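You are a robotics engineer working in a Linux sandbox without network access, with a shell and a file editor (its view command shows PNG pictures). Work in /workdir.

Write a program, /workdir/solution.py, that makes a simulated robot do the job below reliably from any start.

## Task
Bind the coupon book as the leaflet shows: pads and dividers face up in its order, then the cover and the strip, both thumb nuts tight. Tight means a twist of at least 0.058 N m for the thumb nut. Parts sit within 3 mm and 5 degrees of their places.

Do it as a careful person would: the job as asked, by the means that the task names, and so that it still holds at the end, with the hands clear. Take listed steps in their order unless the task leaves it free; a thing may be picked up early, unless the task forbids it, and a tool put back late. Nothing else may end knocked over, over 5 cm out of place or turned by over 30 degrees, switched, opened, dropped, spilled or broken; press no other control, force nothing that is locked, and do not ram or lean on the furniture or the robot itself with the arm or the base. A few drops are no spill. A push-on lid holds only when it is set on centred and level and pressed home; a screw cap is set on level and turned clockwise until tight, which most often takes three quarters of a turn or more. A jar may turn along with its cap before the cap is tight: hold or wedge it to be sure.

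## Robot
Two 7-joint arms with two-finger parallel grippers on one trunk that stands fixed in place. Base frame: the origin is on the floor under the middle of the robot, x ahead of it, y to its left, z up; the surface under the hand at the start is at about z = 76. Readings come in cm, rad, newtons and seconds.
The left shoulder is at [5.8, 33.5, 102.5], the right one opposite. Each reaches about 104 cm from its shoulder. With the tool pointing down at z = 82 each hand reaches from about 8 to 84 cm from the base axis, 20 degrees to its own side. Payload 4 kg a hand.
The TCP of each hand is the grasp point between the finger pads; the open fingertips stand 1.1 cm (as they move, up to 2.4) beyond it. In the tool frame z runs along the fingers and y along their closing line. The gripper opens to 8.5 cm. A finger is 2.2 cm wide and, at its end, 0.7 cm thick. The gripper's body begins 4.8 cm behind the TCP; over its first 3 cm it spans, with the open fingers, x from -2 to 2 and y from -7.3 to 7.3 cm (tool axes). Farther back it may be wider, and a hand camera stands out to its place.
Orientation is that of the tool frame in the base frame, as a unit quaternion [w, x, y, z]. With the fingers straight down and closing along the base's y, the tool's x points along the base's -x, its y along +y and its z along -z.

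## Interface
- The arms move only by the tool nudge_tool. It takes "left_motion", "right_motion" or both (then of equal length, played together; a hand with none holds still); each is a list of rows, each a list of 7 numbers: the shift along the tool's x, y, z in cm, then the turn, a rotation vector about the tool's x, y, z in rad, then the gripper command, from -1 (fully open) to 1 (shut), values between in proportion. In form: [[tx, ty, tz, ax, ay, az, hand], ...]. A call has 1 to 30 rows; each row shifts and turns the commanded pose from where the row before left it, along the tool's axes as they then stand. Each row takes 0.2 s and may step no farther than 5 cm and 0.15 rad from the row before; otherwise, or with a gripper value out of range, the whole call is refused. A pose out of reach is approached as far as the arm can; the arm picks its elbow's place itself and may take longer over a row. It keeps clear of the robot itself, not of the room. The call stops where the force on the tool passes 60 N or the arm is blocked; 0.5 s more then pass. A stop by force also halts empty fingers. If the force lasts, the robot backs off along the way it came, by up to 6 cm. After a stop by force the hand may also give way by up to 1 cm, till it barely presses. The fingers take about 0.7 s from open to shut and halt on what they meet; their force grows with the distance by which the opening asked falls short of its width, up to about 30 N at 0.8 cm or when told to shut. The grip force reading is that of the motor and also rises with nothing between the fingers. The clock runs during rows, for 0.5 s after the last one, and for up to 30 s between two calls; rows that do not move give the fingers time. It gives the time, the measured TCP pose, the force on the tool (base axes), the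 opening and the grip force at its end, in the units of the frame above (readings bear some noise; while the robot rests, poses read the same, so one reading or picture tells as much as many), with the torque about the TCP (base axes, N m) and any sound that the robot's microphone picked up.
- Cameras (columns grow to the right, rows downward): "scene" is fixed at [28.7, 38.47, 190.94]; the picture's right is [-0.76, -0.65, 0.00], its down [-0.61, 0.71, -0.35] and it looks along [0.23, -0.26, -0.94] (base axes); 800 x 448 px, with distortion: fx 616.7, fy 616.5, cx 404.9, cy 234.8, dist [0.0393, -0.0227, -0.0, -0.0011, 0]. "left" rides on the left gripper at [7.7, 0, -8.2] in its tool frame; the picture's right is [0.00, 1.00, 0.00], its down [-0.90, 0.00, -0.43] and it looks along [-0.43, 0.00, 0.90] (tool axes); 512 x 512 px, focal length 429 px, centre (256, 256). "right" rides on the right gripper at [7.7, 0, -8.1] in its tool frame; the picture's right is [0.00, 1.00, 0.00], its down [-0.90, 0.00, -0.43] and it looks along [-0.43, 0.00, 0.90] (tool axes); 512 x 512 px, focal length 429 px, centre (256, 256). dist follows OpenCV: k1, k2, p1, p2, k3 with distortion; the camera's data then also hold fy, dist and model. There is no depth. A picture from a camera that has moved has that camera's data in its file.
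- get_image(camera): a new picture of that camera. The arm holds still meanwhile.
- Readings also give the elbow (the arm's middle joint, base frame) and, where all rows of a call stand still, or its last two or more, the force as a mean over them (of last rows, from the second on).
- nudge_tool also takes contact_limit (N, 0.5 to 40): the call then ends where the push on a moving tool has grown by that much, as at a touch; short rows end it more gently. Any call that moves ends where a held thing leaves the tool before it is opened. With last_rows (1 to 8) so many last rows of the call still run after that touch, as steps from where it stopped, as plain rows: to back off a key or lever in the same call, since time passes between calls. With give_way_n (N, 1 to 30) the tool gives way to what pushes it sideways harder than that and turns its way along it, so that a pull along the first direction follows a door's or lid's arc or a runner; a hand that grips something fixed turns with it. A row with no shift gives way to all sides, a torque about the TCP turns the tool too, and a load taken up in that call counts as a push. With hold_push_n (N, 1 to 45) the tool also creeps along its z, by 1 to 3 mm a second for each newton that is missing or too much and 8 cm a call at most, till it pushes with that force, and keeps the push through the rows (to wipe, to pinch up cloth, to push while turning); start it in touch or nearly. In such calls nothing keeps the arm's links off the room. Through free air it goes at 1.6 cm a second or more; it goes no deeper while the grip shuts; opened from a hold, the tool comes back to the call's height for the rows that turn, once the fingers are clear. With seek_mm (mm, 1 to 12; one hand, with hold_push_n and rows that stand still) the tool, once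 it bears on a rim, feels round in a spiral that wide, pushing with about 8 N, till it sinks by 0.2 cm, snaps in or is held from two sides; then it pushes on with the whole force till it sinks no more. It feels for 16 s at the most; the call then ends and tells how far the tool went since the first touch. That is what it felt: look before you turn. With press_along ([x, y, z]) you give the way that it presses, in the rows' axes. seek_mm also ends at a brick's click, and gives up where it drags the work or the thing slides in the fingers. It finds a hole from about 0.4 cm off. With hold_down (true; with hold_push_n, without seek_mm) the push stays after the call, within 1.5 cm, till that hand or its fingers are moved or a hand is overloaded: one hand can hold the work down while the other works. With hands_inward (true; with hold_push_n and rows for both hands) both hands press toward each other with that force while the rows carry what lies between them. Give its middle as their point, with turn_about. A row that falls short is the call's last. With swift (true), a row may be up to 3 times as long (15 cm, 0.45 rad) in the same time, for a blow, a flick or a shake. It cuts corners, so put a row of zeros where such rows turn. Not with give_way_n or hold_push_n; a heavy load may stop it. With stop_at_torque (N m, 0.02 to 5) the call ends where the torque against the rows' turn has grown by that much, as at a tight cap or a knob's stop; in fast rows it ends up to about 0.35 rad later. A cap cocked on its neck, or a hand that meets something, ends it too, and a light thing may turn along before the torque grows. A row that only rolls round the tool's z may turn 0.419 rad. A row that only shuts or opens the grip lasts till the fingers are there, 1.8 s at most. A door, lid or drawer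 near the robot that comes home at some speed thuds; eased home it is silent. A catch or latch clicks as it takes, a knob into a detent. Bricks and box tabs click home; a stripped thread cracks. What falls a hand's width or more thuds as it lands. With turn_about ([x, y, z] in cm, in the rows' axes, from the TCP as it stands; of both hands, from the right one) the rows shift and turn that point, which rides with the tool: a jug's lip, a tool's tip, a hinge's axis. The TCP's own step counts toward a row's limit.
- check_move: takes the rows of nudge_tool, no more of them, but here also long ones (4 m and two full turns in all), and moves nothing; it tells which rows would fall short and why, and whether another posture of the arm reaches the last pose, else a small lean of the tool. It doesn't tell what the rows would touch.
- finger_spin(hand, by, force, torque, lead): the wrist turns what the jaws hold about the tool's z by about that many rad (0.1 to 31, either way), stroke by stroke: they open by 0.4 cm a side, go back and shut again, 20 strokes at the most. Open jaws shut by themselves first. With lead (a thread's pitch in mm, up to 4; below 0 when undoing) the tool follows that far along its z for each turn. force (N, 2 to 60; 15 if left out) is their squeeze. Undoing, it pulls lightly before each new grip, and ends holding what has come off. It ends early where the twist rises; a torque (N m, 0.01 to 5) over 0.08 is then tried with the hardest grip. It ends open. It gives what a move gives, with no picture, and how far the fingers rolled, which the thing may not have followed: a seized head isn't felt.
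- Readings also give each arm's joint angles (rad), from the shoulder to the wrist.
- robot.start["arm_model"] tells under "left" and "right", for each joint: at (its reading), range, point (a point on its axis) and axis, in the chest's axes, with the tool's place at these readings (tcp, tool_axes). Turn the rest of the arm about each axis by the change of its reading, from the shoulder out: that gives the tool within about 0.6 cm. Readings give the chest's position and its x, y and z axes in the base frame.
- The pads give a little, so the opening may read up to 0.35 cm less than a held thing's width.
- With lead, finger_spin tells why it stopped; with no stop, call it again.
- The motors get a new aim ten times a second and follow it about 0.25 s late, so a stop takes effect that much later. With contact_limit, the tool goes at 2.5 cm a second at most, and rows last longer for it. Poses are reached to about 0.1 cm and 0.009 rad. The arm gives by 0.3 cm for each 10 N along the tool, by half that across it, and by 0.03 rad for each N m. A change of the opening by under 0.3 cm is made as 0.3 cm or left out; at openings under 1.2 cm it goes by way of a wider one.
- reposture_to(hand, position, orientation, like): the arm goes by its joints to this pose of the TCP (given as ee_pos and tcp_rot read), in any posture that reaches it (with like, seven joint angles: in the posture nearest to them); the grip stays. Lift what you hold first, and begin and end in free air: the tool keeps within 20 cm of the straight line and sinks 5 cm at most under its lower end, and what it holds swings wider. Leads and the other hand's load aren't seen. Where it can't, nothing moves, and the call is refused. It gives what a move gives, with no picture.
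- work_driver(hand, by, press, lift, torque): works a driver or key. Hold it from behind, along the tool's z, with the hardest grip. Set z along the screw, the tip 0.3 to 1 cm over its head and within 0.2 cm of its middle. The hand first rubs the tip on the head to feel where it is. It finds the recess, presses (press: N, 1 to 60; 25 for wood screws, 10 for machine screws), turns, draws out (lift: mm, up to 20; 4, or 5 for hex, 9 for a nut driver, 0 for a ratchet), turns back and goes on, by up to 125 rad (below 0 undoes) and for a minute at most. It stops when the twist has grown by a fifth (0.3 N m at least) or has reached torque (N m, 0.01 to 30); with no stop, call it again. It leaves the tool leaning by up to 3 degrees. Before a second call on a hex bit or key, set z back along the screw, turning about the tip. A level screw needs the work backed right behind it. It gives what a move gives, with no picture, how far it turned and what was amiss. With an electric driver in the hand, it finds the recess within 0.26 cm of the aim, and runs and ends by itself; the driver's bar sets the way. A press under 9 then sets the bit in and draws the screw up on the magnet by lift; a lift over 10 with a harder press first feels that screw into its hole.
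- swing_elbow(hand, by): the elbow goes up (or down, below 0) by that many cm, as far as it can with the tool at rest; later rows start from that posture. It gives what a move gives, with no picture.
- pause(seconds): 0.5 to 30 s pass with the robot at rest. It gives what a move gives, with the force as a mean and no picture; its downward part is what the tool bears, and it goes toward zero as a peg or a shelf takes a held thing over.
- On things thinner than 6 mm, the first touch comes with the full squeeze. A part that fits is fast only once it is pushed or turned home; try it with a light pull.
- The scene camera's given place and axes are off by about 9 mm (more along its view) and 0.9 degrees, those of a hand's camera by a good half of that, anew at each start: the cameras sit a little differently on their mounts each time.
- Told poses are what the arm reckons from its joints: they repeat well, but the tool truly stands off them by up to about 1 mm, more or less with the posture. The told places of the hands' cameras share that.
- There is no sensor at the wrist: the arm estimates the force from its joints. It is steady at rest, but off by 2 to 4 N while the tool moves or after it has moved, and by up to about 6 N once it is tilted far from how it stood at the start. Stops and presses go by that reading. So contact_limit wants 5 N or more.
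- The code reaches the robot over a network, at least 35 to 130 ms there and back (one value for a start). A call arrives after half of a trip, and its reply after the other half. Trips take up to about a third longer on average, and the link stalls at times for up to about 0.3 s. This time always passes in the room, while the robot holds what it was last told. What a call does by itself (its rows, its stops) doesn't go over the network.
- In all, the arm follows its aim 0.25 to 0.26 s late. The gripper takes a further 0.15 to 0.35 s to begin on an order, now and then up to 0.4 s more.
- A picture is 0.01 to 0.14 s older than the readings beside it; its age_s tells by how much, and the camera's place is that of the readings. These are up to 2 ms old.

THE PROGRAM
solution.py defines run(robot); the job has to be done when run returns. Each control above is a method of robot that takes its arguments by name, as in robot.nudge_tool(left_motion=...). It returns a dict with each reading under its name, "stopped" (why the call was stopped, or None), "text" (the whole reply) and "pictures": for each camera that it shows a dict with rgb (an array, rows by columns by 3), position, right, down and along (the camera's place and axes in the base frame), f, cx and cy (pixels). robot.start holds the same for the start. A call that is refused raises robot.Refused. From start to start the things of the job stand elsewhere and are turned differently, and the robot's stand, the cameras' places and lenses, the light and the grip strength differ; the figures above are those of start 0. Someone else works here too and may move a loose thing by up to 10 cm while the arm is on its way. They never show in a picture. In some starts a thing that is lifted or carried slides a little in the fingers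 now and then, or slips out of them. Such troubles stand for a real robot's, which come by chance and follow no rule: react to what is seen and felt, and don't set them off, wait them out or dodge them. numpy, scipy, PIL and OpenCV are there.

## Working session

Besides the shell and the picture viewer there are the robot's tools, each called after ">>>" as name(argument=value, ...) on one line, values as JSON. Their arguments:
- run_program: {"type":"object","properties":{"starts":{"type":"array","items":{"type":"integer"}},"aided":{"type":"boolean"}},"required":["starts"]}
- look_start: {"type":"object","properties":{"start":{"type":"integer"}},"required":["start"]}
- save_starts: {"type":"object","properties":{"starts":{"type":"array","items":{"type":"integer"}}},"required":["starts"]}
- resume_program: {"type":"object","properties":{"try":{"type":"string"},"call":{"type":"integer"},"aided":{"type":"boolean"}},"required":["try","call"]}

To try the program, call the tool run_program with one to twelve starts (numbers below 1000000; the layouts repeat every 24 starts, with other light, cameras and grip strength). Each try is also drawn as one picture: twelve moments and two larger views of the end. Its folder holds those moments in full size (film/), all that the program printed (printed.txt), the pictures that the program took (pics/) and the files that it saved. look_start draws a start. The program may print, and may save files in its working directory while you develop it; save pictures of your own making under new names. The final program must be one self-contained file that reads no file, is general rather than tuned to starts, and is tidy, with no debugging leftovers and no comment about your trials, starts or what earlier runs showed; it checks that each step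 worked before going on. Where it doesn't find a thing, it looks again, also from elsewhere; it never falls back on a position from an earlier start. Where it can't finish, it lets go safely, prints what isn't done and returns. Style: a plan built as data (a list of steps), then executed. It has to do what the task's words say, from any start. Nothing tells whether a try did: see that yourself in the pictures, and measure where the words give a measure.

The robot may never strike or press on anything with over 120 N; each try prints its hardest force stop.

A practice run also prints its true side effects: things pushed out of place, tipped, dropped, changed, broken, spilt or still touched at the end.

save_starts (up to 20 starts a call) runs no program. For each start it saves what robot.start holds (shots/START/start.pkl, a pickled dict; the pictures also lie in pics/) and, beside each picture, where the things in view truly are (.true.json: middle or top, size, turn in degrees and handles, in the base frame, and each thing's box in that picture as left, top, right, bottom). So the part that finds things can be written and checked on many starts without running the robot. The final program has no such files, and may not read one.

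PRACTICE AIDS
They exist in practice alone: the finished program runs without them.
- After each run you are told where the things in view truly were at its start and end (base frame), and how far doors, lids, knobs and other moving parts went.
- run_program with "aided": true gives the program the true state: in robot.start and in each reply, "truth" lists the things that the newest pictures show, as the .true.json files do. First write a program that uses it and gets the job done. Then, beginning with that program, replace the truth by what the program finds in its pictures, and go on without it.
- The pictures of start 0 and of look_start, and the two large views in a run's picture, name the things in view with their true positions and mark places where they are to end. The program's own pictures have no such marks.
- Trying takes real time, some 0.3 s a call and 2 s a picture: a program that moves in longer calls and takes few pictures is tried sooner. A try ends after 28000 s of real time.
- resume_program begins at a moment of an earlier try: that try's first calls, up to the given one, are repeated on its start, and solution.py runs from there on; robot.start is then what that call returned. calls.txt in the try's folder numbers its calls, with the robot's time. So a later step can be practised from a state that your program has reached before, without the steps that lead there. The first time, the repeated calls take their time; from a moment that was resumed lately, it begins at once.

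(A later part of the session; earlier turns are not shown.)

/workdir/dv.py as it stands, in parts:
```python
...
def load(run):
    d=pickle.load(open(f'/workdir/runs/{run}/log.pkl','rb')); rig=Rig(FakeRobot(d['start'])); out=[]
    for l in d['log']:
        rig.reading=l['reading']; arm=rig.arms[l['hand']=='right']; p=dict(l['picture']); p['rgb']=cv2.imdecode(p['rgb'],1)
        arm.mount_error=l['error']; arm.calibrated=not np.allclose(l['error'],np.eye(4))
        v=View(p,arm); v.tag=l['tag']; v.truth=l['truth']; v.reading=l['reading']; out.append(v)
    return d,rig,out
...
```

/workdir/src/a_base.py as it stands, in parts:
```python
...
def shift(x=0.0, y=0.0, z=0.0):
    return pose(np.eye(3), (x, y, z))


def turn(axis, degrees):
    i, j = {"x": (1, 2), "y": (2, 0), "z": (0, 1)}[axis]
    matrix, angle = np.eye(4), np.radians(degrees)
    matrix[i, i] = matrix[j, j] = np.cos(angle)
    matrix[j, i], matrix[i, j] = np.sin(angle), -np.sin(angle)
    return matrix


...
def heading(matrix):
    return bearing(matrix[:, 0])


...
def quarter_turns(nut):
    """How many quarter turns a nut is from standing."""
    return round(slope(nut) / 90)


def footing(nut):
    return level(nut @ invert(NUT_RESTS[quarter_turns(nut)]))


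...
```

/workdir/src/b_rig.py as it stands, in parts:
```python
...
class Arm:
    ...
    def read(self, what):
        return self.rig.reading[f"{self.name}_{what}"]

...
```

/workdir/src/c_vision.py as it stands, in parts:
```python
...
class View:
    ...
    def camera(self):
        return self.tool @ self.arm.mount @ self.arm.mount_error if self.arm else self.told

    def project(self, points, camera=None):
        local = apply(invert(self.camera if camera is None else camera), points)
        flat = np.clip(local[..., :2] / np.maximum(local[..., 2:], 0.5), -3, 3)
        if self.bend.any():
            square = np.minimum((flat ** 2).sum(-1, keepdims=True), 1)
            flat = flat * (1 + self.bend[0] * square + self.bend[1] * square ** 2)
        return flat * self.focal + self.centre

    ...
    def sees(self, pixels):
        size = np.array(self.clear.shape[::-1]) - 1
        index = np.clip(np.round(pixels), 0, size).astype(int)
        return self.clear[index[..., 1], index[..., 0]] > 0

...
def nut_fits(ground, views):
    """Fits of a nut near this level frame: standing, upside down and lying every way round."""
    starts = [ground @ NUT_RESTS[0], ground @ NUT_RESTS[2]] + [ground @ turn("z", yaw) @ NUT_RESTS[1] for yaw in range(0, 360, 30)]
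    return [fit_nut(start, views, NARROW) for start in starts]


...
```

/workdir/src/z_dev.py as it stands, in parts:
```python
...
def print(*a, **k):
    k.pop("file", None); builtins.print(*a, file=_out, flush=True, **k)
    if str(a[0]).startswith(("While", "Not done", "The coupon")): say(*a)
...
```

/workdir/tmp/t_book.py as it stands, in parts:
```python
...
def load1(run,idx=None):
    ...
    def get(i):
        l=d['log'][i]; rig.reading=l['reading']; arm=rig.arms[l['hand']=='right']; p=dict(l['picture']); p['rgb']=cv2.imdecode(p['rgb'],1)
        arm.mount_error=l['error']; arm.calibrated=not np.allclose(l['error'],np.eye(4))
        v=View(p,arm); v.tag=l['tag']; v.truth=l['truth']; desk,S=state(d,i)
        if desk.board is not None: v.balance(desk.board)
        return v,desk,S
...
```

```bash
cd /workdir; cat src/f_plan.py; cat tmp/x_nut.py; cat tmp/t_book.py; cat src/z_dev.py
```

```text
# ---------------------------------------------------------------- choosing grasps
# A hold is the tool's pose in the frame of the thing that it holds.

APPROACH = 8.0
CARD_PLAY, NUT_PLAY, SQUEEZE = 1.0, 1.5, 0.9
HOVER, NUT_GRIP_HEIGHT = POST_HEIGHT + 1.6, 0.3
NUT_OPENING, STROKE = 2 * NUT_RADIUS + NUT_PLAY, 167
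GRAZE, DEAREST = 0.25, 16


@dataclass
class Grasp:
    arm: Arm
    hold: np.ndarray
    width: float
    play: float
    source: np.ndarray
    spin: float = 0.0
    berth: np.ndarray = None

    @property
    def opening(self):
        return self.width + self.play


def fingertips(width, outer=True):
    """The corners of both fingertips round a thing of this width, in the tool frame."""
    return grid((-1.1, 1.1), np.array([-1, 1]) * (width / 2 + 0.7 * outer), (fingertip(width),))


def overhang(hold, width):
    """How far the fingertips reach below the underside of what they hold."""
    return max(-apply(hold, np.vstack([fingertips(width), fingertips(width, False)]))[:, 2].min(), 0)


def aimed(orientation, width, placed, tips_at, through, floor=BOARD_TOP + 0.1):
    """The hold with the higher fingertip at tips_at, or as low as the floor allows, whose axis meets a point.

    Also returns the height of that fingertip in the thing's frame.
    """
    higher = apply(orientation, fingertips(width, False))[:, 2].reshape(2, 2).min(0).max()
    for _ in range(2):
        z = tips_at - higher
        axis = orientation[:3, 2]
        hold = shift(*(np.array(through) + axis * (z - through[2]) / axis[2])) @ orientation
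        lowest = apply(placed @ hold, np.vstack([fingertips(width), fingertips(width, False)]))[:, 2].min()
        tips_at += max(floor - lowest, 0) / placed[2, 2]
    return hold, z + higher


def card_options():
    """Ways to take a flat part across its width, with what speaks against each.

    The fingertips reach under the part, stay beside it, or graze what it lies on with their corners.
    """
    for side, offset, tilt, roll, skew, (depth, extra) in product(
            (180, 0), (0, 0.7, -0.7, 2.5, -2.5, 4.5, -4.5), (0, 12, -12, 24, -24, 35, -35, 45, -45),
            (0, 3, -3, 5, -5, 7, -7, 10, -10), (0, 10, -10), (("under", 0), ("beside", 2), ("grazing", 3))):
        toward_camera = offset * np.cos(np.radians(side)) > 1
        cost = (0.05 * abs(tilt) + 0.4 * abs(roll) + 0.3 * abs(offset) + 0.4 * abs(skew) + 1.5 * toward_camera
                + 0.3 * (side == 0) + extra)
        if cost < 11 and (depth != "grazing" or abs(tilt) > 20 and not skew):
            yield cost, (side, offset, tilt, roll, skew, depth)


def nut_options():
    for yaw, tilt, offset in product(range(0, 360, 10), (0, 15, -15, 30, -30), (0, 0.5, -0.5)):
        yield 0.08 * abs(tilt) + 4 * abs(offset), (yaw, tilt, offset)


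def slanted(nut, orientation):
    """A slanted tool whose fingertips just cover the middle of a nut's knurl, a corner of them nearly at the ground."""
    edge = apply(nut, (0, 0, NUT_SHOULDER / 2)) + 0.1 * orientation[:3, 2]
    rise = orientation[2, 0]
    aside = (footing(nut)[2, 3] + 0.1 + 1.1 * abs(rise) - edge[2]) / rise
    return pose(orientation[:3, :3], edge) @ shift(aside, 0, -fingertip(2 * NUT_RADIUS))


def hover_place(book, hold, height):
    """Where a thing waits in front of the posts so that the camera sees both it and them."""
    return book @ shift(-2.5 * np.sign(hold[0, 0]), -4.0, height)


def cheapest_first(options, rate):
    """Yields plans by cost; each option has a cost of its own, and rate lists its plans with what they add."""
    plans = []
    for cost, option in sorted(options, key=lambda pair: pair[0]):
        while plans and plans[0][0] <= cost:
            yield plans.pop(0)[1]
        plans = sorted(plans + [(cost + extra, plan) for extra, plan in rate(*option)], key=lambda pair: pair[0])
    yield from (plan for _, plan in plans)


class Planner:
    """Chooses how the hands take, put and hold things."""

    def __init__(self, rig, desk):
        self.rig, self.desk = rig, desk

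    def strain(self, arm, tools):
        """What speaks against the arm at these poses; infinite if it can't get there."""
        spare = min(arm.reach_to_spare(tool) for tool in tools)
        if not arm.calibrated or spare < 0.3 or not all(arm.reaches(tool, bend=12) for tool in tools):
            return np.inf
        return (0.3 * max(2.5 - spare, 0) + 0.02 * max(max(abs(arm.winding(tool)) for tool in tools) - 90, 0)
                + 0.05 * max(25 - min(arm.wrist_bend(tool) for tool in tools), 0) + 0.7 * arm.is_resting())

    def crowding(self, tool, width, play, boxes):
        """What speaks against the hand's coming in to this pose; infinite if it would touch something."""
        way_in = [tool @ shift(z=-back) for back in (0, 0.5, 1, 2, 3.5, 5.5, APPROACH)]
        spots = [apply(tool, hand_points(width))] + [apply(step, hand_points(width + play)) for step in way_in]
        room = distances(np.vstack(spots), boxes).min()
        posts = apply(invert(tool), [self.desk.post(side, POST_HEIGHT)[:3, 3] for side in SIDES])
        under_palm = (posts[:, 2] < -4.2) & (np.abs(posts[:, 0]) < 2.7) & (np.abs(posts[:, 1]) < 7.5)
        if room < 0.04 or under_palm.any() or np.vstack(spots)[:, 2].min() < BOARD_TOP + 0.04:
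            return np.inf
        return 5 * max(0.6 - room, 0)

    def card_grasps(self, part):
        desk, placed = self.desk, self.desk.places[part]
        boxes = desk.obstacles(but=part)

        def rate(side, offset, tilt, roll, skew, depth):
            orientation = turn("x", roll) @ turn("z", side) @ FLIP @ turn("y", tilt)
            tips_at = {"under": -0.3 - abs(tilt) / 150 + abs(roll) / 40, "beside": 0.06, "grazing": 0.1 - GRAZE}[depth]
            give = GRAZE * (depth == "grazing")
            hold, tips_at = aimed(orientation, part.width, placed, tips_at, (offset, 0, part.thick / 2), BOARD_TOP + 0.1 - give)
            source = placed @ shift(offset) @ turn("z", skew) @ shift(-offset)
            pick = source @ hold
            put = desk.seat(part) @ shift(z=overhang(hold, part.width) + 0.1) @ hold
            tools = [pick, pick @ shift(z=-APPROACH), put, desk.book @ shift(0, BACK.hole_y - part.hole_y, HOVER) @ hold,
                     hover_place(desk.book, hold, HOVER) @ hold]
            bite = part.thick - tips_at
            strains = {arm: self.strain(arm, tools) if bite > 0.2 else np.inf for arm in self.rig.arms}
            if min(strains.values()) == np.inf:
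                return []
            cost = 40 * max(min(part.thick + 0.15, 0.45) - bite, 0)
            cost += self.crowding(shift(z=give) @ pick, part.width, CARD_PLAY, boxes)
            cost += self.crowding(put, part.width, CARD_PLAY, boxes) if cost < np.inf else 0
            return [(cost + strain, Grasp(arm, hold, part.width, CARD_PLAY, source))
                    for arm, strain in strains.items() if cost + strain < DEAREST]

        return cheapest_first(card_options(), rate)

    def drags(self, part):
        """Ways to slide a part by a fingertip to where it lies flat and free: the arm, its pose on the part, the shift."""
        desk, placed = self.desk, self.desk.places[part]
        boxes, points = desk.obstacles(but=part), apply(placed, part_points(part))
        flat = shift(z=BOARD_TOP + 0.1 - placed[2, 3]) @ level(placed)
        berth = apply(flat, part_points(replace(part, length=part.length + 0.6, width=part.width + 4)))
        leaning = min(distances(points, boxes).min(), 0) - 0.1
        downhill = -np.sign(placed[2, 1])
        posts = np.array([desk.post(side, height)[:3, 3] for side in SIDES for height in np.arange(0, POST_HEIGHT, 0.05)])

        def rate(distance, direction):
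            way = apply(turn("z", direction), (distance, 0, 0))
            on_board = np.abs(apply(invert(desk.board), berth + way)[:, :2]) < (BOARD_LENGTH / 2, BOARD_WIDTH / 2 + 1)
            if not on_board.all() or distances(berth + way, boxes).min() < 0.1:
                return []
            if any(distances(points + share * way, boxes).min() < leaning for share in np.linspace(0, 1, 12)):
                return []
            plans = []
            for arm, yaw in product(self.rig.arms, (0, 90, 180, 270)):
                orientation = turn("x", -12 * downhill) @ turn("z", yaw) @ FLIP
                corners = apply(orientation, fingertips(0))
                heel = corners[np.argsort(corners[:, 2])[:2]].mean(0)
                tool = placed @ shift(*np.array([0, 1.5 * downhill, part.thick + 0.1]) - heel) @ orientation
                tools = [shift(*share * way) @ tool for share in (0, 0.3, 0.6, 1)] + [shift(z=APPROACH) @ tool]
                if clearance(tools, hand_points(0), boxes).min() > 0.05:
                    plans.append((self.strain(arm, tools), (arm, tool, way)))
            return sorted((plan for plan in plans if plan[0] < np.inf), key=lambda pair: pair[0])[:1]

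        hooked = distances(posts, [part_box(part, placed)]).min() < 0
        options = [] if hooked else product(np.arange(1.5, 24, 1.5), range(0, 360, 15))
        return cheapest_first([(option[0], option) for option in options], rate)

    def pushes(self, part):
        """Ways, of the same form, to push a part that hangs on both posts down along them."""
        desk = self.desk
        spot = apply(desk.places[part], (0, part.hole_y, part.thick))
        way = (BOARD_TOP + stack_height(desk.stacked) + part.thick - spot[2]) * UP

        def rate(arm, yaw):
            tool = shift(*spot + (fingertip(0) + 0.1) * UP) @ turn("z", heading(desk.book) + yaw) @ FLIP
            tools = [shift(z=APPROACH) @ tool, shift(*way) @ tool]
            strain = self.strain(arm, tools) if clearance(tools, hand_points(0), desk.backdrop()).min() > 0.05 else np.inf
            return [(strain, (arm, tool, way))] if strain < np.inf else []

        return cheapest_first([(0, option) for option in product(self.rig.arms, range(0, 360, 45))], rate)

    def nut_grasps(self, nut, side):
        desk, width = self.desk, 2 * NUT_RADIUS
        boxes = desk.obstacles(but=nut)

        def rate(yaw, tilt, offset):
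            source = nut @ turn("z", yaw)
            hold, _ = aimed(FLIP @ turn("y", tilt), width, source, NUT_GRIP_HEIGHT - abs(tilt) / 200, (offset, 0, 0.6))
            pick, plans = source @ hold, []
            for arm in self.rig.arms:
                cost = self.strain(arm, [pick, pick @ shift(z=-APPROACH)])
                cost += self.crowding(pick, width, NUT_PLAY, boxes) if cost < np.inf else 0
                for spin in range(0, 360, 30) if cost < np.inf else ():
                    put = desk.post(side, NUT_ENTRY) @ turn("z", spin) @ hold
                    tools = [put, shift(z=3) @ put, desk.post(side, HOVER) @ shift(0, -2.5) @ turn("z", spin) @ hold]
                    inward = 0.5 * (1 + side * np.cos(np.radians(spin)))
                    swing = abs(arm.winding(put) - arm.winding(pick)) / 100
                    total = cost + self.strain(arm, tools) + inward + swing
                    if total < np.inf and clearance(tools, hand_points(NUT_OPENING), desk.backdrop()).min() > 1.5:
                        plans.append((total, Grasp(arm, hold, width, NUT_PLAY, source, spin)))
            return sorted(plans, key=lambda pair: pair[0])[:1]

        return cheapest_first(nut_options(), rate)

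    def nut_moves(self, nut):
        """Grasps that put a fallen nut down on the bare board, if they can a quarter turn nearer to standing."""
        desk, turns, boxes = self.desk, quarter_turns(nut), self.desk.obstacles(but=nut)
        grounds = [desk.board @ shift(x, y) @ turn("z", yaw) for x, y, yaw in product((0, -7, 7), (-4, -7), range(0, 360, 30))]
        grounds = [ground for ground in grounds if distances(ground[None, :3, 3], boxes)[0] > 4]

        def rate(turned, yaw, tilt, other):
            ground, width = footing(nut) @ turn("z", yaw), NUT_HEIGHT if turns == 1 and yaw % 180 else 2 * NUT_RADIUS
            if turned:
                source = ground @ NUT_RESTS[turns]
                pick = slanted(source, ground @ turn("y", tilt) @ turn("z", other) @ FLIP)
            else:
                source = footing(nut) @ NUT_RESTS[turns]
                pick = ground @ aimed(FLIP @ turn("y", tilt), width, ground, NUT_GRIP_HEIGHT, (other, 0, 0.7))[0]
            hold, crowding, plans = invert(source) @ pick, self.crowding(pick, width, NUT_PLAY, boxes), []
            for arm, ground in product(self.rig.arms, grounds) if crowding < np.inf else ():
                berth = ground @ NUT_RESTS[turns - turned]
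                berth = shift(z=max(BOARD_TOP + 0.1 - apply(berth @ hold, fingertips(width))[:, 2].min(), 0)) @ berth
                tools = [tool @ shift(z=-back) for tool in (pick, berth @ hold) for back in (0, APPROACH)]
                again = [ground @ turn("y", 60) @ turn("z", 180) @ FLIP @ shift(z=-back) for back in (2, APPROACH + 2)]
                swing = abs(arm.winding(berth @ hold) - arm.winding(pick)) / 100
                cost = crowding + swing + self.strain(arm, tools + again * (turns > turned))
                plans.append((cost, Grasp(arm, hold, width, NUT_PLAY, source, berth=berth)))
            plans = sorted((plan for plan in plans if plan[0] < np.inf), key=lambda pair: pair[0])
            return islice((plan for plan in plans if self.crowding(plan[1].berth @ hold, width, NUT_PLAY, boxes) < 1), 1)

        yaws = range(0, 360, 15) if turns == 2 else (0,)
        options = [(0.05 * (60 - tilt), (1, yaw, tilt, camera)) for yaw, tilt, camera in product(yaws, (60, 45, 30), (180, 0))]
        options += [(6 + cost, (0, *option)) for cost, option in nut_options() if turns == 2 or option[0] % 90 == 0]
        return cheapest_first(options, rate)

    def wrench_pose(self, arm, side, winding):
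        """The upright tool round the nut on a post, its fingertips just over the strip."""
        height = stack_height(self.desk.stacked) + 0.25 + fingertip(2 * NUT_RADIUS)
        position = self.desk.post(side, height)[:3, 3]
        return shift(*position) @ turn("z", bearing(position - arm.shoulder) + winding) @ FLIP

    def stroke_ends(self, arm, side):
        """The windings from and to which the hand can turn a nut without nearing what stands behind the board."""
        windings = np.arange(126, -127, -6)
        tools = [self.wrench_pose(arm, side, winding) for winding in windings]
        free = clearance(tools, hand_points(NUT_OPENING), self.desk.backdrop()) > 1
        longest = max((windings[run[free[run]]] for run in np.split(np.arange(len(free)), np.flatnonzero(~free))), key=len)
        if len(longest) < 10:
            raise Trouble("the hand has no room to turn")
        half = min(STROKE, np.ptp(longest)) / 2
        middle = np.clip(0, longest[-1] + half, longest[0] - half)
        return middle + half, middle - half

    def pressing_poses(self, side):
        """For a nut: the arm that turns it, and poses in which the other one holds the book down, the roomiest first."""
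        desk, top = self.desk, stack_height(self.desk.stacked[:-1])
        boxes, points = desk.obstacles(), hand_points(0)
        swept = {arm: [solid for winding in np.linspace(*self.stroke_ends(arm, side), 13)
                       for solid in hand_boxes(self.wrench_pose(arm, side, winding), NUT_OPENING)]
                 for arm in self.rig.arms if arm.calibrated and arm.reaches(self.wrench_pose(arm, side, 0), 0.1, 12)}

        def rate(turner, spot, azimuth, tilt, camera):
            holder, wrench = self.rig.other(turner), self.wrench_pose(turner, side, 0)
            orientation = turn("z", azimuth) @ turn("y", tilt) @ turn("z", camera) @ FLIP
            heel = apply(orientation, (0, 0, fingertip(0)) + np.array([0, 0.7, 0]) * -np.sign(orientation[2, 1]))
            tool = desk.book @ shift(*np.array([*spot, top + 0.4]) - heel) @ orientation
            if not (holder.reaches(tool, 1) and holder.reaches(shift(z=5) @ tool, 1) and clearance([tool], points, boxes)[0] > 0.05):
                return []
            hands_apart = distances(apply(tool, points), swept[turner]).min()
            arms_apart = np.linalg.norm(holder.skeleton(tool)[:, None] - turner.skeleton(wrench), axis=2).min() - 13
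            cost = (10 / max(hands_apart, 0.1) + 30 / max(arms_apart, 0.1) + 0.5 * max(2 - turner.reach_to_spare(wrench), 0)
                    + 0.05 * max(50 - holder.wrist_bend(tool), 0) + 0.02 * max(abs(holder.winding(tool)) - 90, 0))
            return [(cost + 0.1 * max(tilt - 63, 0), (turner, tool))] if hands_apart > 0.4 else []

        spots = [(-5 * side, -1.6), (-2 * side, -2.0), (0, -2.1), (1.2 * side, -2.1), (5.5 * side, -2.2)]
        options = product(swept, spots, range(0, 360, 15), (45, 55, 63, 70), (90, -90))
        return cheapest_first([(0, option) for option in options], rate)

rng = np.random.default_rng(int(time.time() * 1000) % 100000)
_nut_fits = nut_fits
def nut_fits(ground, views):
    fits = _nut_fits(ground, views)
    near = [t for t in DEV["truth"] if "nut" in t["name"] and np.linalg.norm(ground[:2, 3] - t["centre"][:2]) < 1.5]
    if not near: return fits
    q = round(near[0]["tilt"] / 90)
    who = traceback.extract_stack()[-2].name
    if who == "pick_nut": print("   classes", q, near[0]["centre"], near[0]["tilt"], ["%.2f" % surest(f for f in fits if quarter_turns(f.pose) == k).support for k in range(3)])
    fits = [f for f in fits if quarter_turns(f.pose) == q]
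    if q == 1 and who == "pick_nut":
        same = [f for f in fits if gap(f.pose, ground @ NUT_RESTS[1])[1] < 90]
        print("   direction same %.2f other %.2f" % (surest(same).support, surest(f for f in fits if not any(f is g for g in same)).support), "heading %.0f" % heading(footing(surest(same).pose)))
        fits = same
    return fits
def topple(self, side, grasp):
    self.lift(grasp, 4, "nut")
    for _ in range(40):
        ground = self.desk.board @ shift(rng.uniform(-9, 9), rng.uniform(-7, -1.5)) @ turn("z", rng.uniform(0, 360))
        tool = ground @ shift(z=1.6) @ turn("y", 66) @ turn("z", 180) @ FLIP @ shift(z=-2.3)
        if grasp.arm.reaches(tool, 2) and clearance([tool], hand_points(3.1), self.desk.obstacles())[0] > 0.3 and self.pilot.go(grasp.arm, tool): break
    self.let_go(grasp); DEV["wrong"] = rng.random() < 0.5
    raise Trouble("toppled")
Binder.cap = topple
_search_nut = Scout.search_nut
def search_nut(self):
    _search_nut(self)
    if DEV.pop("wrong", False):
        self.desk.nuts = [footing(n) @ turn("z", 180) @ NUT_RESTS[1] if quarter_turns(n) == 1 else n for n in self.desk.nuts]; print("   WRONG WAY")
    print("   found", [(footing(n)[:3, 3], quarter_turns(n), round(heading(footing(n)))) for n in self.desk.nuts], [(t["centre"], t["tilt"]) for t in DEV["truth"] if "nut" in t["name"]])
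Scout.search_nut = search_nut
def _pnd(r, self, g):
    self.pilot.look(g.arm); print("   put down", quarter_turns(g.source), "->", quarter_turns(g.berth), footing(g.berth)[:3, 3], round(heading(footing(g.berth))), "tool", (g.source @ g.hold)[2, 2].round(2), [(t["centre"], t["tilt"]) for t in DEV["truth"] if "nut" in t["name"]])
spy(Binder, "put_nut_down", _pnd)
PLAN = PLAN[:2] + [Step("nut games", "set_nut", (1,), 40)]
DEV["limit"] = 1700
_say = say
def say(*a):
    if "toppled" not in str(a[0]) and "out of real" not in str(a): _say(*a)
exec(open('/workdir/dv.py').read())
def state(d,i,desk=None):
    S=pickle.loads(d['log'][i]['state']); desk=Desk(); P={p.name:p for p in PARTS}
    desk.board,desk.rails,desk.nuts,desk.nuts_on=S['board'],S['rails'],S['nuts'],S['nuts_on']; desk.stacked=LAYERS[:S['stacked']]; desk.places={P[n]:v for n,v in S['places'].items()}; return desk,S
def load1(run,idx=None):
    d=pickle.load(open(f'/workdir/runs/{run}/log.pkl','rb')); rig=Rig(FakeRobot(d['start']))
    def get(i):
        l=d['log'][i]; rig.reading=l['reading']; arm=rig.arms[l['hand']=='right']; p=dict(l['picture']); p['rgb']=cv2.imdecode(p['rgb'],1)
        arm.mount_error=l['error']; arm.calibrated=not np.allclose(l['error'],np.eye(4))
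        v=View(p,arm); v.tag=l['tag']; v.truth=l['truth']; desk,S=state(d,i)
        if desk.board is not None: v.balance(desk.board)
        return v,desk,S
    return d,rig,get
if __name__=='__main__':
    ims=[]
    for run,i in (('025_start2',61),('025_start14',76),('025_start0',71),('025_start6',66),('025_start4',35),('025_start14',75)):
        d,rig,get=load1(run); v,desk,S=get(i); f=fit(desk.shape(BACK),desk.book,[v],ON_BOARD,NARROW); print(f.support)
        ims.append(draw(v,[(desk.shape(BACK),f.pose,(0,255,0))]))
    sheet(ims,3)

# ================================================================ DEV
import pickle, time, traceback
np.set_printoptions(precision=2, suppress=True, linewidth=220)
_out = open("dev.txt", "w")
import builtins
say = builtins.print
def print(*a, **k):
    k.pop("file", None); builtins.print(*a, file=_out, flush=True, **k)
    if str(a[0]).startswith(("While", "Not done", "The coupon")): say(*a)
DEV = dict(log=[], tag="", truth=[], calls=0)
def dev_look(self):
    reply = self.rig.robot.get_image(camera=self.name)
    DEV["calls"] += 1
    picture = reply["pictures"][self.name]
    DEV["truth"] = reply.get("truth", [])
    who = [f.name for f in traceback.extract_stack()[:-1] if f.name not in ("look", "look_at", "<listcomp>", "<genexpr>", "dev", "<lambda>", "wrapped")][-1]
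    reading = {k: v for k, v in self.rig.reading.items() if k not in ("pictures", "text", "arm_model")}
    light = {k: (cv2.imencode(".png", v)[1] if k == "rgb" else v) for k, v in picture.items()}
    B = DEV.get("binder")
    state = B and pickle.dumps(dict(board=B.desk.board, places={p.name: v for p, v in B.desk.places.items()}, rails=B.desk.rails, nuts=B.desk.nuts, stacked=len(B.desk.stacked), nuts_on=B.desk.nuts_on, astray=[p.name for p in B.desk.astray], hold=B.held and B.held.hold, errors=[a.mount_error for a in B.rig.arms], call=DEV["calls"]))
    DEV["log"].append(dict(tag=DEV["tag"] + ":" + who, hand=self.name, picture=light, reading=reading, truth=DEV["truth"], error=self.mount_error.copy(), state=state))
    print(f"   [pic {len(DEV['log']) - 1} {who} t{self.rig.reading['time_s']}]")
    return View(picture, self)
T0 = time.time()
def dev_call(self, control, **arguments):
    if time.time() - T0 > DEV.get("limit", 6600): raise RuntimeError("out of real time")
    DEV["calls"] += 1
    try:
        self.reading = getattr(self.robot, control)(**arguments); ok = True
    except self.robot.Refused as e:
        print("   REFUSED", control, str(e)[:200]); self.reading = self.robot.pause(seconds=0.5); ok = False
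    r = self.reading
    hand = "left" if "left_motion" in arguments or arguments.get("hand") == "left" else "right"
    sound = [l for l in r["text"].split("\n") if "sound" in l.lower()]
    if r["stopped"] or sound or control != "nudge_tool" or DEV.get("verbose"):
        print("   call", control, hand, len(arguments.get(hand + "_motion", [])), np.array(r[hand + "_ee_pos"]), "F", r[hand + "_wrist_force"], "w", r[hand + "_width"], r[hand + "_grip_force"], "q", np.round(r[hand + "_joint angles"], 1), "t", r["time_s"], str(r["stopped"])[:90], sound)
    return ok
Arm.look, Rig.call = dev_look, dev_call
def spy(owner, name, after):
    inner = getattr(owner, name)
    def wrapped(*a, **k):
        result = inner(*a, **k); after(result, *a, **k); return result
    setattr(owner, name, wrapped)
def _can(ok, self, poses):
    if not ok and DEV.get("last_cannot") != tuple(poses[-1][:3, 3].round(1)):
        DEV["last_cannot"] = tuple(poses[-1][:3, 3].round(1)); print("   cannot follow", self.name, self.aim[:3, 3], "->", poses[-1][:3, 3], "wind %.0f %.0f" % (self.winding(self.aim), self.winding(poses[-1])), "spare %.1f" % self.reach_to_spare(poses[-1]), np.round(self.read("joint angles"), 1))
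spy(Arm, "can_follow", _can)
def _follow(ok, self, poses, *a, **k):
    if not ok and not self.rig.reading["stopped"]: print("   fell short", self.name, gap(self.tool, poses[-1]), np.round(self.read("joint angles"), 1))
spy(Arm, "follow", _follow)
def tdiff(name, P):
    for t in DEV["truth"]:
        if all(w in t["name"] for w in name.split()) and np.linalg.norm(P[:2, 3] - t["centre"][:2]) < 9:
            tab = 1.2 * ("divider" in name); T = shift(*t["centre"][:2], t["foot_top_z"][0]) @ turn("z", t["yaw"]) @ shift(-tab / 2); L = invert(T) @ P
            return f" vs truth {L[:3, 3]} yaw {heading(L):.1f} tilt {slope(P):.1f}/{t['tilt']}"
    return ""
_fit = fit
def fit(*a, **k):
    DEV["fit"] = f = _fit(*a, **k); return f
def sup(): return "support %.2f sight %.2f" % (DEV["fit"].support, DEV["fit"].in_sight)
def _book(ok, self, views, *a):
    d = invert(DEV.get("book", self.desk.book)) @ self.desk.book; DEV["book"] = self.desk.book; DEV["fit"] = judge(self.desk.shape(BACK), self.desk.book, views, HOLE_PLAY)
    print("   book", ok, sup(), "moved", d[:2, 3], "%.2f" % heading(d), tdiff("back cover", self.desk.book))
spy(Scout, "follow_book", _book)
_fih = Binder.find_in_hand
def fih(self, grasp, shape, leeway, view, what, *a):
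    before = grasp.hold
    try: P = _fih(self, grasp, shape, leeway, view, what, *a); DEV["fit"] = judge(shape, P, [view])
    finally: print("   in hand", sup())
    d = before @ invert(grasp.hold); print("      change", d[:3, 3], np.degrees(rotation_vector(d)), tdiff(what, P)); return P
Binder.find_in_hand = fih
def _appr(g, self, *a): 
    ax = g.hold[:3, 2]; print(f"   grasp {g.arm.name} x{g.hold[0,3]+ax[0]*2:.1f} s{split_lean(g.hold)[1]:.0f} t{np.degrees(np.arcsin(ax[0])):.0f} r{np.degrees(np.arcsin(ax[1])):.0f} o{overhang(g.hold, g.width):.2f}")
spy(Binder, "approach", _appr)
def _spot(f, self, part, placed, views, radius, leeway):
    if leeway is SETTLED: print("   spot", f and ("%.2f sight %.2f" % (f.support, f.in_sight), (invert(placed) @ f.pose)[:3, 3], "discord %.2f" % discord(part, f.pose, views), tdiff(part.name, f.pose)))
spy(Scout, "spot", _spot)
def _seat(ok, self, part):
    e = invert(self.seat(part)) @ self.places[part]
    if abs(e[:2, 3]).max() < 4: print("   seated", ok, e[:3, 3], np.degrees(rotation_vector(e)), sup(), tdiff(part.name, self.places[part]))
spy(Desk, "is_seated", _seat)
def _rec(ok, self, part, *a): print("   recognise", part.name, ok, ok and (self.desk.places[part][:3, 3], tdiff(part.name, self.desk.places[part])))
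spy(Scout, "recognise", _rec)
def nuts_truth(): return [(t["centre"], t["yaw"], t["tilt"]) for t in DEV["truth"] if "nut" in t["name"] or "back" in t["name"]]
spy(Scout, "nut_on_post", lambda h, self, side, view: print("   nut on post", h, sup(), nuts_truth()))
spy(Binder, "twists", lambda r, self, arm, *a: print("   twists mean %.3f sd %.3f" % (np.mean(r), np.std(r)), arm.read("grip_force"), arm.read("ee_pos"), self.rig.other(arm).read("wrist_force"), "real %.0f" % (time.time() - T0)))
def _wind(r, self, arm, side, *a):
    print("   stroke %.0f" % arm.winding(arm.tool), arm.read("ee_pos"), np.round(arm.read("joint angles"), 1), "nut %.2f" % self.desk.nuts_on[side], arm.read("grip_force"), "M", arm.read("moment")[2], self.rig.other(arm).read("wrist_force")[2], self.rig.other(arm).read("ee_pos"), "t", self.rig.reading["time_s"], "real %.0f" % (time.time() - T0))
spy(Binder, "stroke", _wind)
spy(Arm, "press", lambda r, self, *a, **k: print("   pressed", self.name, self.read("ee_pos"), self.read("wrist_force")))
spy(Arm, "grip", lambda r, self, o: self.read("grip_force") > 5 and print("   grip %.2f" % o, self.read("width"), self.read("grip_force"), self.read("wrist_force")))
spy(Binder, "let_go", lambda r, self, g: g.width < 2 and print("   let go at", (g.arm.tool @ invert(g.hold))[:3, 3]))
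_perform = perform
def perform(binder, step):
    DEV["binder"], DEV["tag"] = binder, step.what; t0 = time.time()
    print("==", step.what, "t", binder.rig.reading["time_s"])
    ok = _perform(binder, step); print("   real %.0f s" % (time.time() - t0))
    if step.action == "tighten" and ok:
        arm = binder.rig.arms[0] if not binder.rig.arms[0].is_resting() else binder.rig.arms[1]; arm.look(); print("   after", nuts_truth())
    return ok
def dev_save(robot, **more):
    pickle.dump(dict(start=DEV.get("start") or dict(robot.start), log=DEV["log"], **more), open("log.pkl", "wb"))
_run = run
def run(robot):
    try: _run(robot)
    except Exception: print(traceback.format_exc()); say("CRASH", traceback.format_exc()[-300:])
    dev_save(robot)
```

```bash
cd /workdir; cat dv.py | head -40; cat > tmp/t_crop.py <<'E'
__name__='x'; exec(open('/workdir/tmp/t_book.py').read())
import glob,os
rows={0:[],1:[],2:[]}
for run in sorted(glob.glob('runs/029_start*')):
    run=os.path.basename(run); d,rig,get=load1(run); n=0
    for i,l in enumerate(d['log']):
        if 'nut' not in l['tag']: continue
        who=l['tag'].split(':')[1]
        v,desk,S=get(i)
        for t in v.truth:
            if 'nut' in t['name']:
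                p=v.project(np.array(t['centre'])); 
                if v.sees(p) and (p>40).all() and (p<470).all():
                    dist=np.linalg.norm(v.camera[:3,3]-t['centre']); r=int(1.5*429/dist)
                    im=cv2.imdecode(l['picture']['rgb'],1)[int(p[1])-r:int(p[1])+r,int(p[0])-r:int(p[0])+r]
                    if im.size: rows[round(t['tilt']/90)].append((run,i,who,dist,cv2.resize(im,(120,120),interpolation=cv2.INTER_CUBIC)))
    
print({k:len(v) for k,v in rows.items()}); print(t)
import collections
print({k:collections.Counter(x[2] for x in v) for k,v in rows.items()})
rng=np.random.default_rng(0); out=[]
for k in rows:
    for who in ('pick_nut','glances'):
        xs=[x for x in rows[k] if x[2]==who]
        for rep in range(2 if k==1 else 1):
            out.append(np.hstack([xs[j][4] for j in rng.choice(len(xs),12,replace=len(xs)<12)]))
cv2.imwrite('tmp/a.png',np.vstack(out)[...,::-1])
E
python tmp/t_crop.py
```

```text
import pickle,json,glob,sys,time,types,numpy as np
np.set_printoptions(precision=2,suppress=True,linewidth=200)
exec(''.join(open(f).read() for f in sorted(glob.glob('/workdir/src/[a-y]_*.py'))))
class FakeRobot:
    def __init__(s,start): s.start=start
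def start_views(st):
    rig=Rig(FakeRobot(st)); return rig,[View(st['pictures']['scene'])]+[View(st['pictures'][a.name],a) for a in rig.arms]
def draw(view,items,scale=1):
    im=np.clip(view.image,0,255).astype('u1')[:,:,::-1].copy(); im[view.clear==0]//=2
    im=cv2.resize(im,None,fx=scale,fy=scale,interpolation=cv2.INTER_CUBIC)
    for shape,P,col in items:
        e=shape(apply(invert(P),view.camera[:3,3]))
        for p in view.project(apply(P,e[:,:3])): cv2.circle(im,tuple((((p+.5)*scale-.5)*16).astype(int).tolist()),14,col,-1,cv2.LINE_AA,4)
    return im
def sheet(ims,cols,s=1):
    ims=[cv2.resize(i,None,fx=s,fy=s,interpolation=cv2.INTER_AREA) if s!=1 else i for i in ims]
    H=max(i.shape[0] for i in ims);W=max(i.shape[1] for i in ims); out=np.zeros((H*-(-len(ims)//cols),W*cols,3),'u1')
    for k,i in enumerate(ims): out[k//cols*H:k//cols*H+i.shape[0],k%cols*W:k%cols*W+i.shape[1]]=i
    cv2.imwrite('/workdir/tmp/a.png',out)
def truths(s):
    d={}
    for f in glob.glob(f'/workdir/shots/{s}/pics/*.true.json'):
        t=json.load(open(f)); t=t if isinstance(t,list) else t.get('things',t)
        for x in t: d[x['name']]=x
    return d
def true_board(s):
    t=truths(s)['binding strip']; return shift(*t['centre'][:2],76.6)@turn('z',t['yaw'])@shift(18,-9.2)
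def load(run):
    d=pickle.load(open(f'/workdir/runs/{run}/log.pkl','rb')); rig=Rig(FakeRobot(d['start'])); out=[]
    for l in d['log']:
        rig.reading=l['reading']; arm=rig.arms[l['hand']=='right']; p=dict(l['picture']); p['rgb']=cv2.imdecode(p['rgb'],1)
        arm.mount_error=l['error']; arm.calibrated=not np.allclose(l['error'],np.eye(4))
        v=View(p,arm); v.tag=l['tag']; v.truth=l['truth']; v.reading=l['reading']; out.append(v)
    return d,rig,out
def tpose(truth,name):
    for t in truth:
        if all(w in t['name'] for w in name.split()):
            part=[p for p in PARTS if p.name==name][0]
            return shift(*t['centre'][:2],t['foot_top_z'][0])@turn('z',t['yaw'])@shift(-part.tab/2)
class FakePilot:
{0: 111, 1: 416, 2: 189}
{'name': 'book leaflet', 'centre': [62.6, 40.9, 89.3], 'size': [42.0, 19.3, 26.5], 'yaw': -90.0, 'tilt': 0, 'foot_top_z': [76.0, 102.6]}
{0: Counter({'pick_nut': 50, 'glances': 46, '_pnd': 15}), 1: Counter({'glances': 209, 'pick_nut': 192, '_pnd': 15}), 2: Counter({'glances': 99, 'pick_nut': 78, '_pnd': 12})}
```

View /workdir/tmp/a.png

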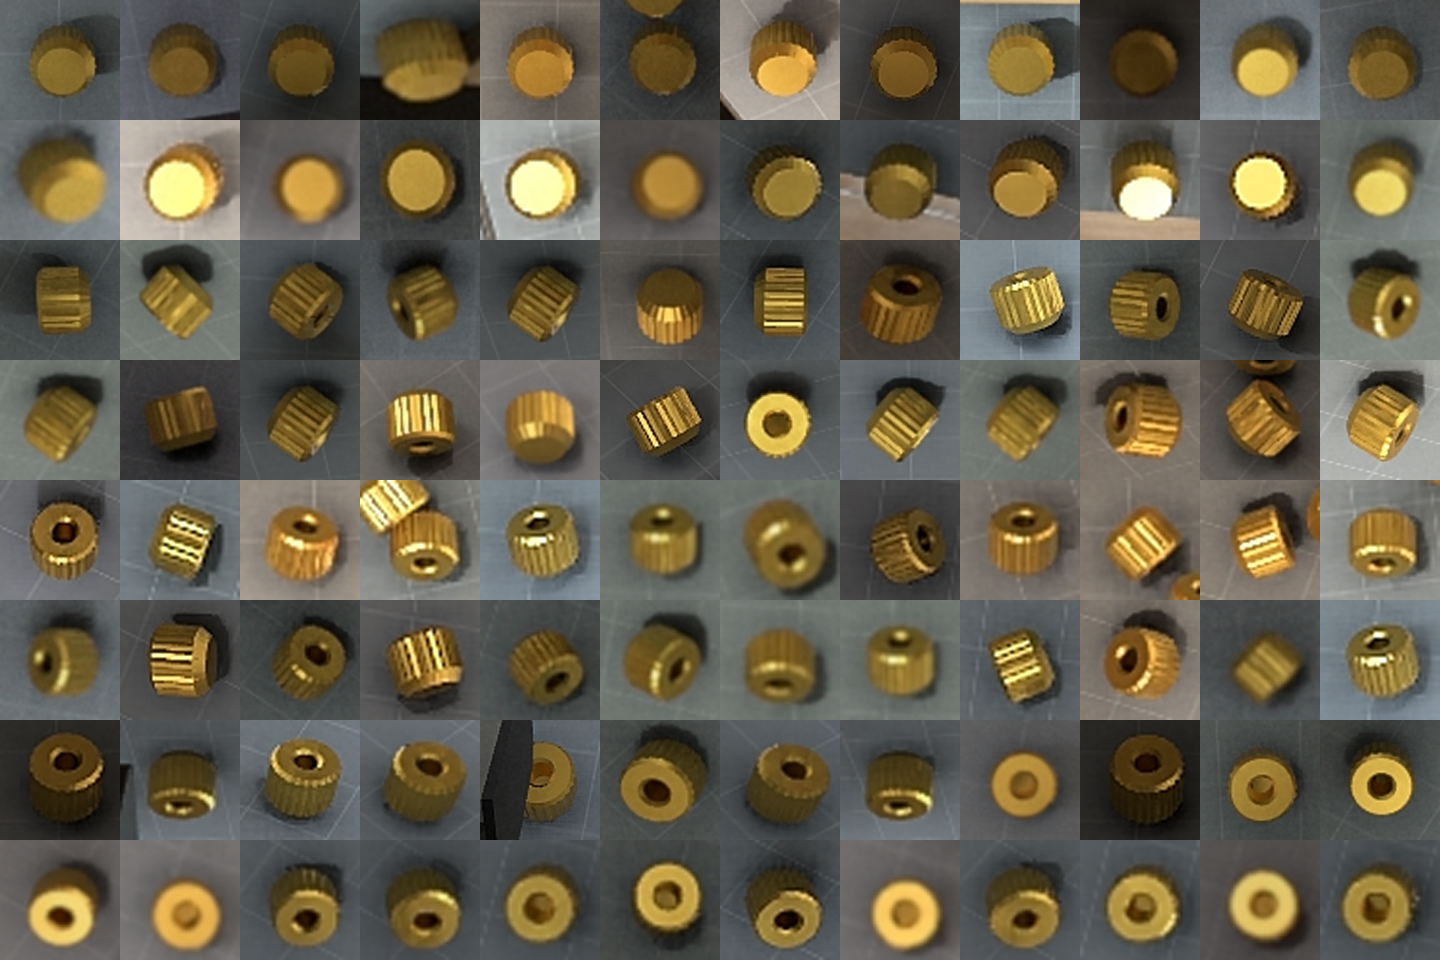

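```bash
cd /workdir; cat > tmp/t_ds.py <<'E'
__name__='x'; exec(open('/workdir/tmp/t_book.py').read())
import glob,os
part=int(sys.argv[1]); out=[]; rng=np.random.default_rng(part)
for run in sorted(glob.glob('runs/029_start*'))[part::2]:
    run=os.path.basename(run); d,rig,get=load1(run); seen={}
    L=d['log']; i=0
    while i<len(L):
        who=L[i]['tag'].split(':')[1]; idx=[i]
        if who=='glances' and i+1<len(L) and L[i+1]['tag'].endswith('glances'): idx=[i,i+1]
        i+=len(idx)
        if who not in('glances','pick_nut'): continue
        views=[get(k)[0] for k in idx]
        for t in views[-1].truth:
            if 'nut' not in t['name'] or abs(t['foot_top_z'][0]-76.6)>0.15: continue
            ps=[v.project(np.array(t['centre'])) for v in views]
            if not all(v.sees(p) and (p>30).all() and (p<480).all() for v,p in zip(views,ps)): continue
            key=(who,tuple(t['centre']),t['yaw'])
            seen[key]=seen.get(key,0)+1
            if seen[key]>1: continue
            g=shift(*(np.array(t['centre'][:2])+rng.normal(0,0.12,2)),76.6)@turn('z',rng.uniform(0,30))
            out.append(dict(run=run,idx=idx,who=who,t=t,fits=[(f.pose,f.support) for f in nut_fits(g,views)]))
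pickle.dump(out,open(f'tmp/ds{part}.pkl','wb')); print(len(out))
E
export OMP_NUM_THREADS=1; time (python tmp/t_ds.py 0 & python tmp/t_ds.py 1; wait); python - <<'E'
import pickle
D=pickle.load(open('/workdir/tmp/ds0.pkl','rb'))
for x in D[:14]: print(x['who'],x['t'])
E
```

```text
44
49
pick_nut {'name': 'thumb nut', 'centre': [68.4, -3.2, 77.2], 'size': [1.6, 1.6, 1.2], 'yaw': 56.0, 'tilt': 0, 'foot_top_z': [76.6, 77.8]}
glances {'name': 'thumb nut', 'centre': [60.7, 16.8, 77.2], 'size': [1.6, 1.6, 1.2], 'yaw': -7.0, 'tilt': 0, 'foot_top_z': [76.6, 77.8]}
pick_nut {'name': 'thumb nut', 'centre': [60.7, 16.8, 77.2], 'size': [1.6, 1.6, 1.2], 'yaw': -7.0, 'tilt': 0, 'foot_top_z': [76.6, 77.8]}
pick_nut {'name': 'thumb nut', 'centre': [50.5, 4.6, 77.2], 'size': [1.6, 1.6, 1.2], 'yaw': 11.0, 'tilt': 0, 'foot_top_z': [76.6, 77.8]}
pick_nut {'name': 'thumb nut', 'centre': [49.2, 26.9, 77.2], 'size': [1.6, 1.6, 1.2], 'yaw': 89.0, 'tilt': 0, 'foot_top_z': [76.6, 77.8]}
glances {'name': 'thumb nut', 'centre': [37.2, 38.3, 77.2], 'size': [1.6, 1.6, 1.2], 'yaw': 135.0, 'tilt': 0, 'foot_top_z': [76.6, 77.8]}
glances {'name': 'thumb nut', 'centre': [28.7, 30.7, 77.2], 'size': [1.6, 1.6, 1.2], 'yaw': 137.0, 'tilt': 0, 'foot_top_z': [76.6, 77.8]}
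pick_nut {'name': 'thumb nut', 'centre': [37.2, 38.3, 77.2], 'size': [1.6, 1.6, 1.2], 'yaw': 135.0, 'tilt': 0, 'foot_top_z': [76.6, 77.8]}
pick_nut {'name': 'thumb nut', 'centre': [28.7, 30.7, 77.2], 'size': [1.6, 1.6, 1.2], 'yaw': 137.0, 'tilt': 0, 'foot_top_z': [76.6, 77.8]}
glances {'name': 'thumb nut', 'centre': [34.8, 38.6, 77.4], 'size': [1.6, 1.6, 1.2], 'yaw': 40.0, 'tilt': 90, 'foot_top_z': [76.5, 78.3]}
pick_nut {'name': 'thumb nut', 'centre': [34.8, 38.6, 77.4], 'size': [1.6, 1.6, 1.2], 'yaw': 40.0, 'tilt': 90, 'foot_top_z': [76.5, 78.3]}
pick_nut {'name': 'thumb nut', 'centre': [35.3, 28.9, 77.2], 'size': [1.6, 1.6, 1.2], 'yaw': 9.0, 'tilt': 0, 'foot_top_z': [76.6, 77.8]}
glances {'name': 'thumb nut', 'centre': [36.1, 33.7, 77.2], 'size': [1.6, 1.6, 1.2], 'yaw': 13.0, 'tilt': 0, 'foot_top_z': [76.6, 77.8]}
pick_nut {'name': 'thumb nut', 'centre': [36.1, 33.7, 77.2], 'size': [1.6, 1.6, 1.2], 'yaw': 13.0, 'tilt': 0, 'foot_top_z': [76.6, 77.8]}
real	0m11.480s
user	0m20.970s
sys	0m0.309s
```

```bash
cd /workdir; sed -i "s/abs(t\['foot_top_z'\]\[0\]-76.6)>0.15/abs(t['centre'][2]-77.3)>0.25/; s/if seen\[key\]>1/if seen[key]>4/; s#glob.glob('runs/029_start\*')#glob.glob('runs/02[89]_start*')#" tmp/t_ds.py
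export OMP_NUM_THREADS=1; time (python tmp/t_ds.py 0 & python tmp/t_ds.py 1; wait)
cat > tmp/t_feat.py <<'E'
__name__='x'; exec(open('/workdir/tmp/t_book.py').read())
D=pickle.load(open('tmp/ds0.pkl','rb'))+pickle.load(open('tmp/ds1.pkl','rb'))
cache={}; 
for x in D:
    if x['run'] not in cache: cache={x['run']:load1(x['run'])}
    get=cache[x['run']][2]; vs=[]
    for k in x['idx']:
        v=get(k)[0]; cam=v.camera; p=v.project(np.array(x['t']['centre'])).astype(int); o=np.maximum(p-70,0)
        vs.append(dict(image=v.image[o[1]:o[1]+140,o[0]:o[0]+140].copy(),clear=v.clear[o[1]:o[1]+140,o[0]:o[0]+140].copy(),told=cam,focal=v.focal,centre=v.centre-o,bend=v.bend,grey=v.grey,arm=None))
    x['views']=vs
pickle.dump(D,open('tmp/ds.pkl','wb'))
import collections
print(collections.Counter((x['who'],round(x['t']['tilt']/90)) for x in D))
for x in D:
    if x['t']['tilt']==90 and x['who']=='glances':
        b=max((f for f in x['fits'] if quarter_turns(f[0])==1),key=lambda f:f[1]); print(x['t']['yaw'],round(heading(footing(b[0]))),end=' | ')
E
python tmp/t_feat.py
```

```text
178
194
Counter({('pick_nut', 1): 106, ('glances', 1): 83, ('pick_nut', 0): 78, ('pick_nut', 2): 36, ('glances', 0): 35, ('glances', 2): 34})
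-21.0 -109 | -21.0 -110 | -21.0 -111 | -21.0 -110 | 40.0 126 | 40.0 130 | 40.0 123 | 60.0 144 | 40.0 136 | 34.0 121 | 76.0 169 | 76.0 167 | -106.0 166 | 18.0 -70 | -5.0 85 | -151.0 112 | 105.0 -162 | 75.0 -12 | -91.0 -178 | -91.0 -177 | -47.0 -138 | -91.0 179 | 43.0 133 | 43.0 135 | 157.0 -113 | 147.0 -122 | 26.0 -64 | -158.0 109 | 43.0 130 | 43.0 131 | 
real	0m37.539s
user	1m9.382s
sys	0m0.561s
```

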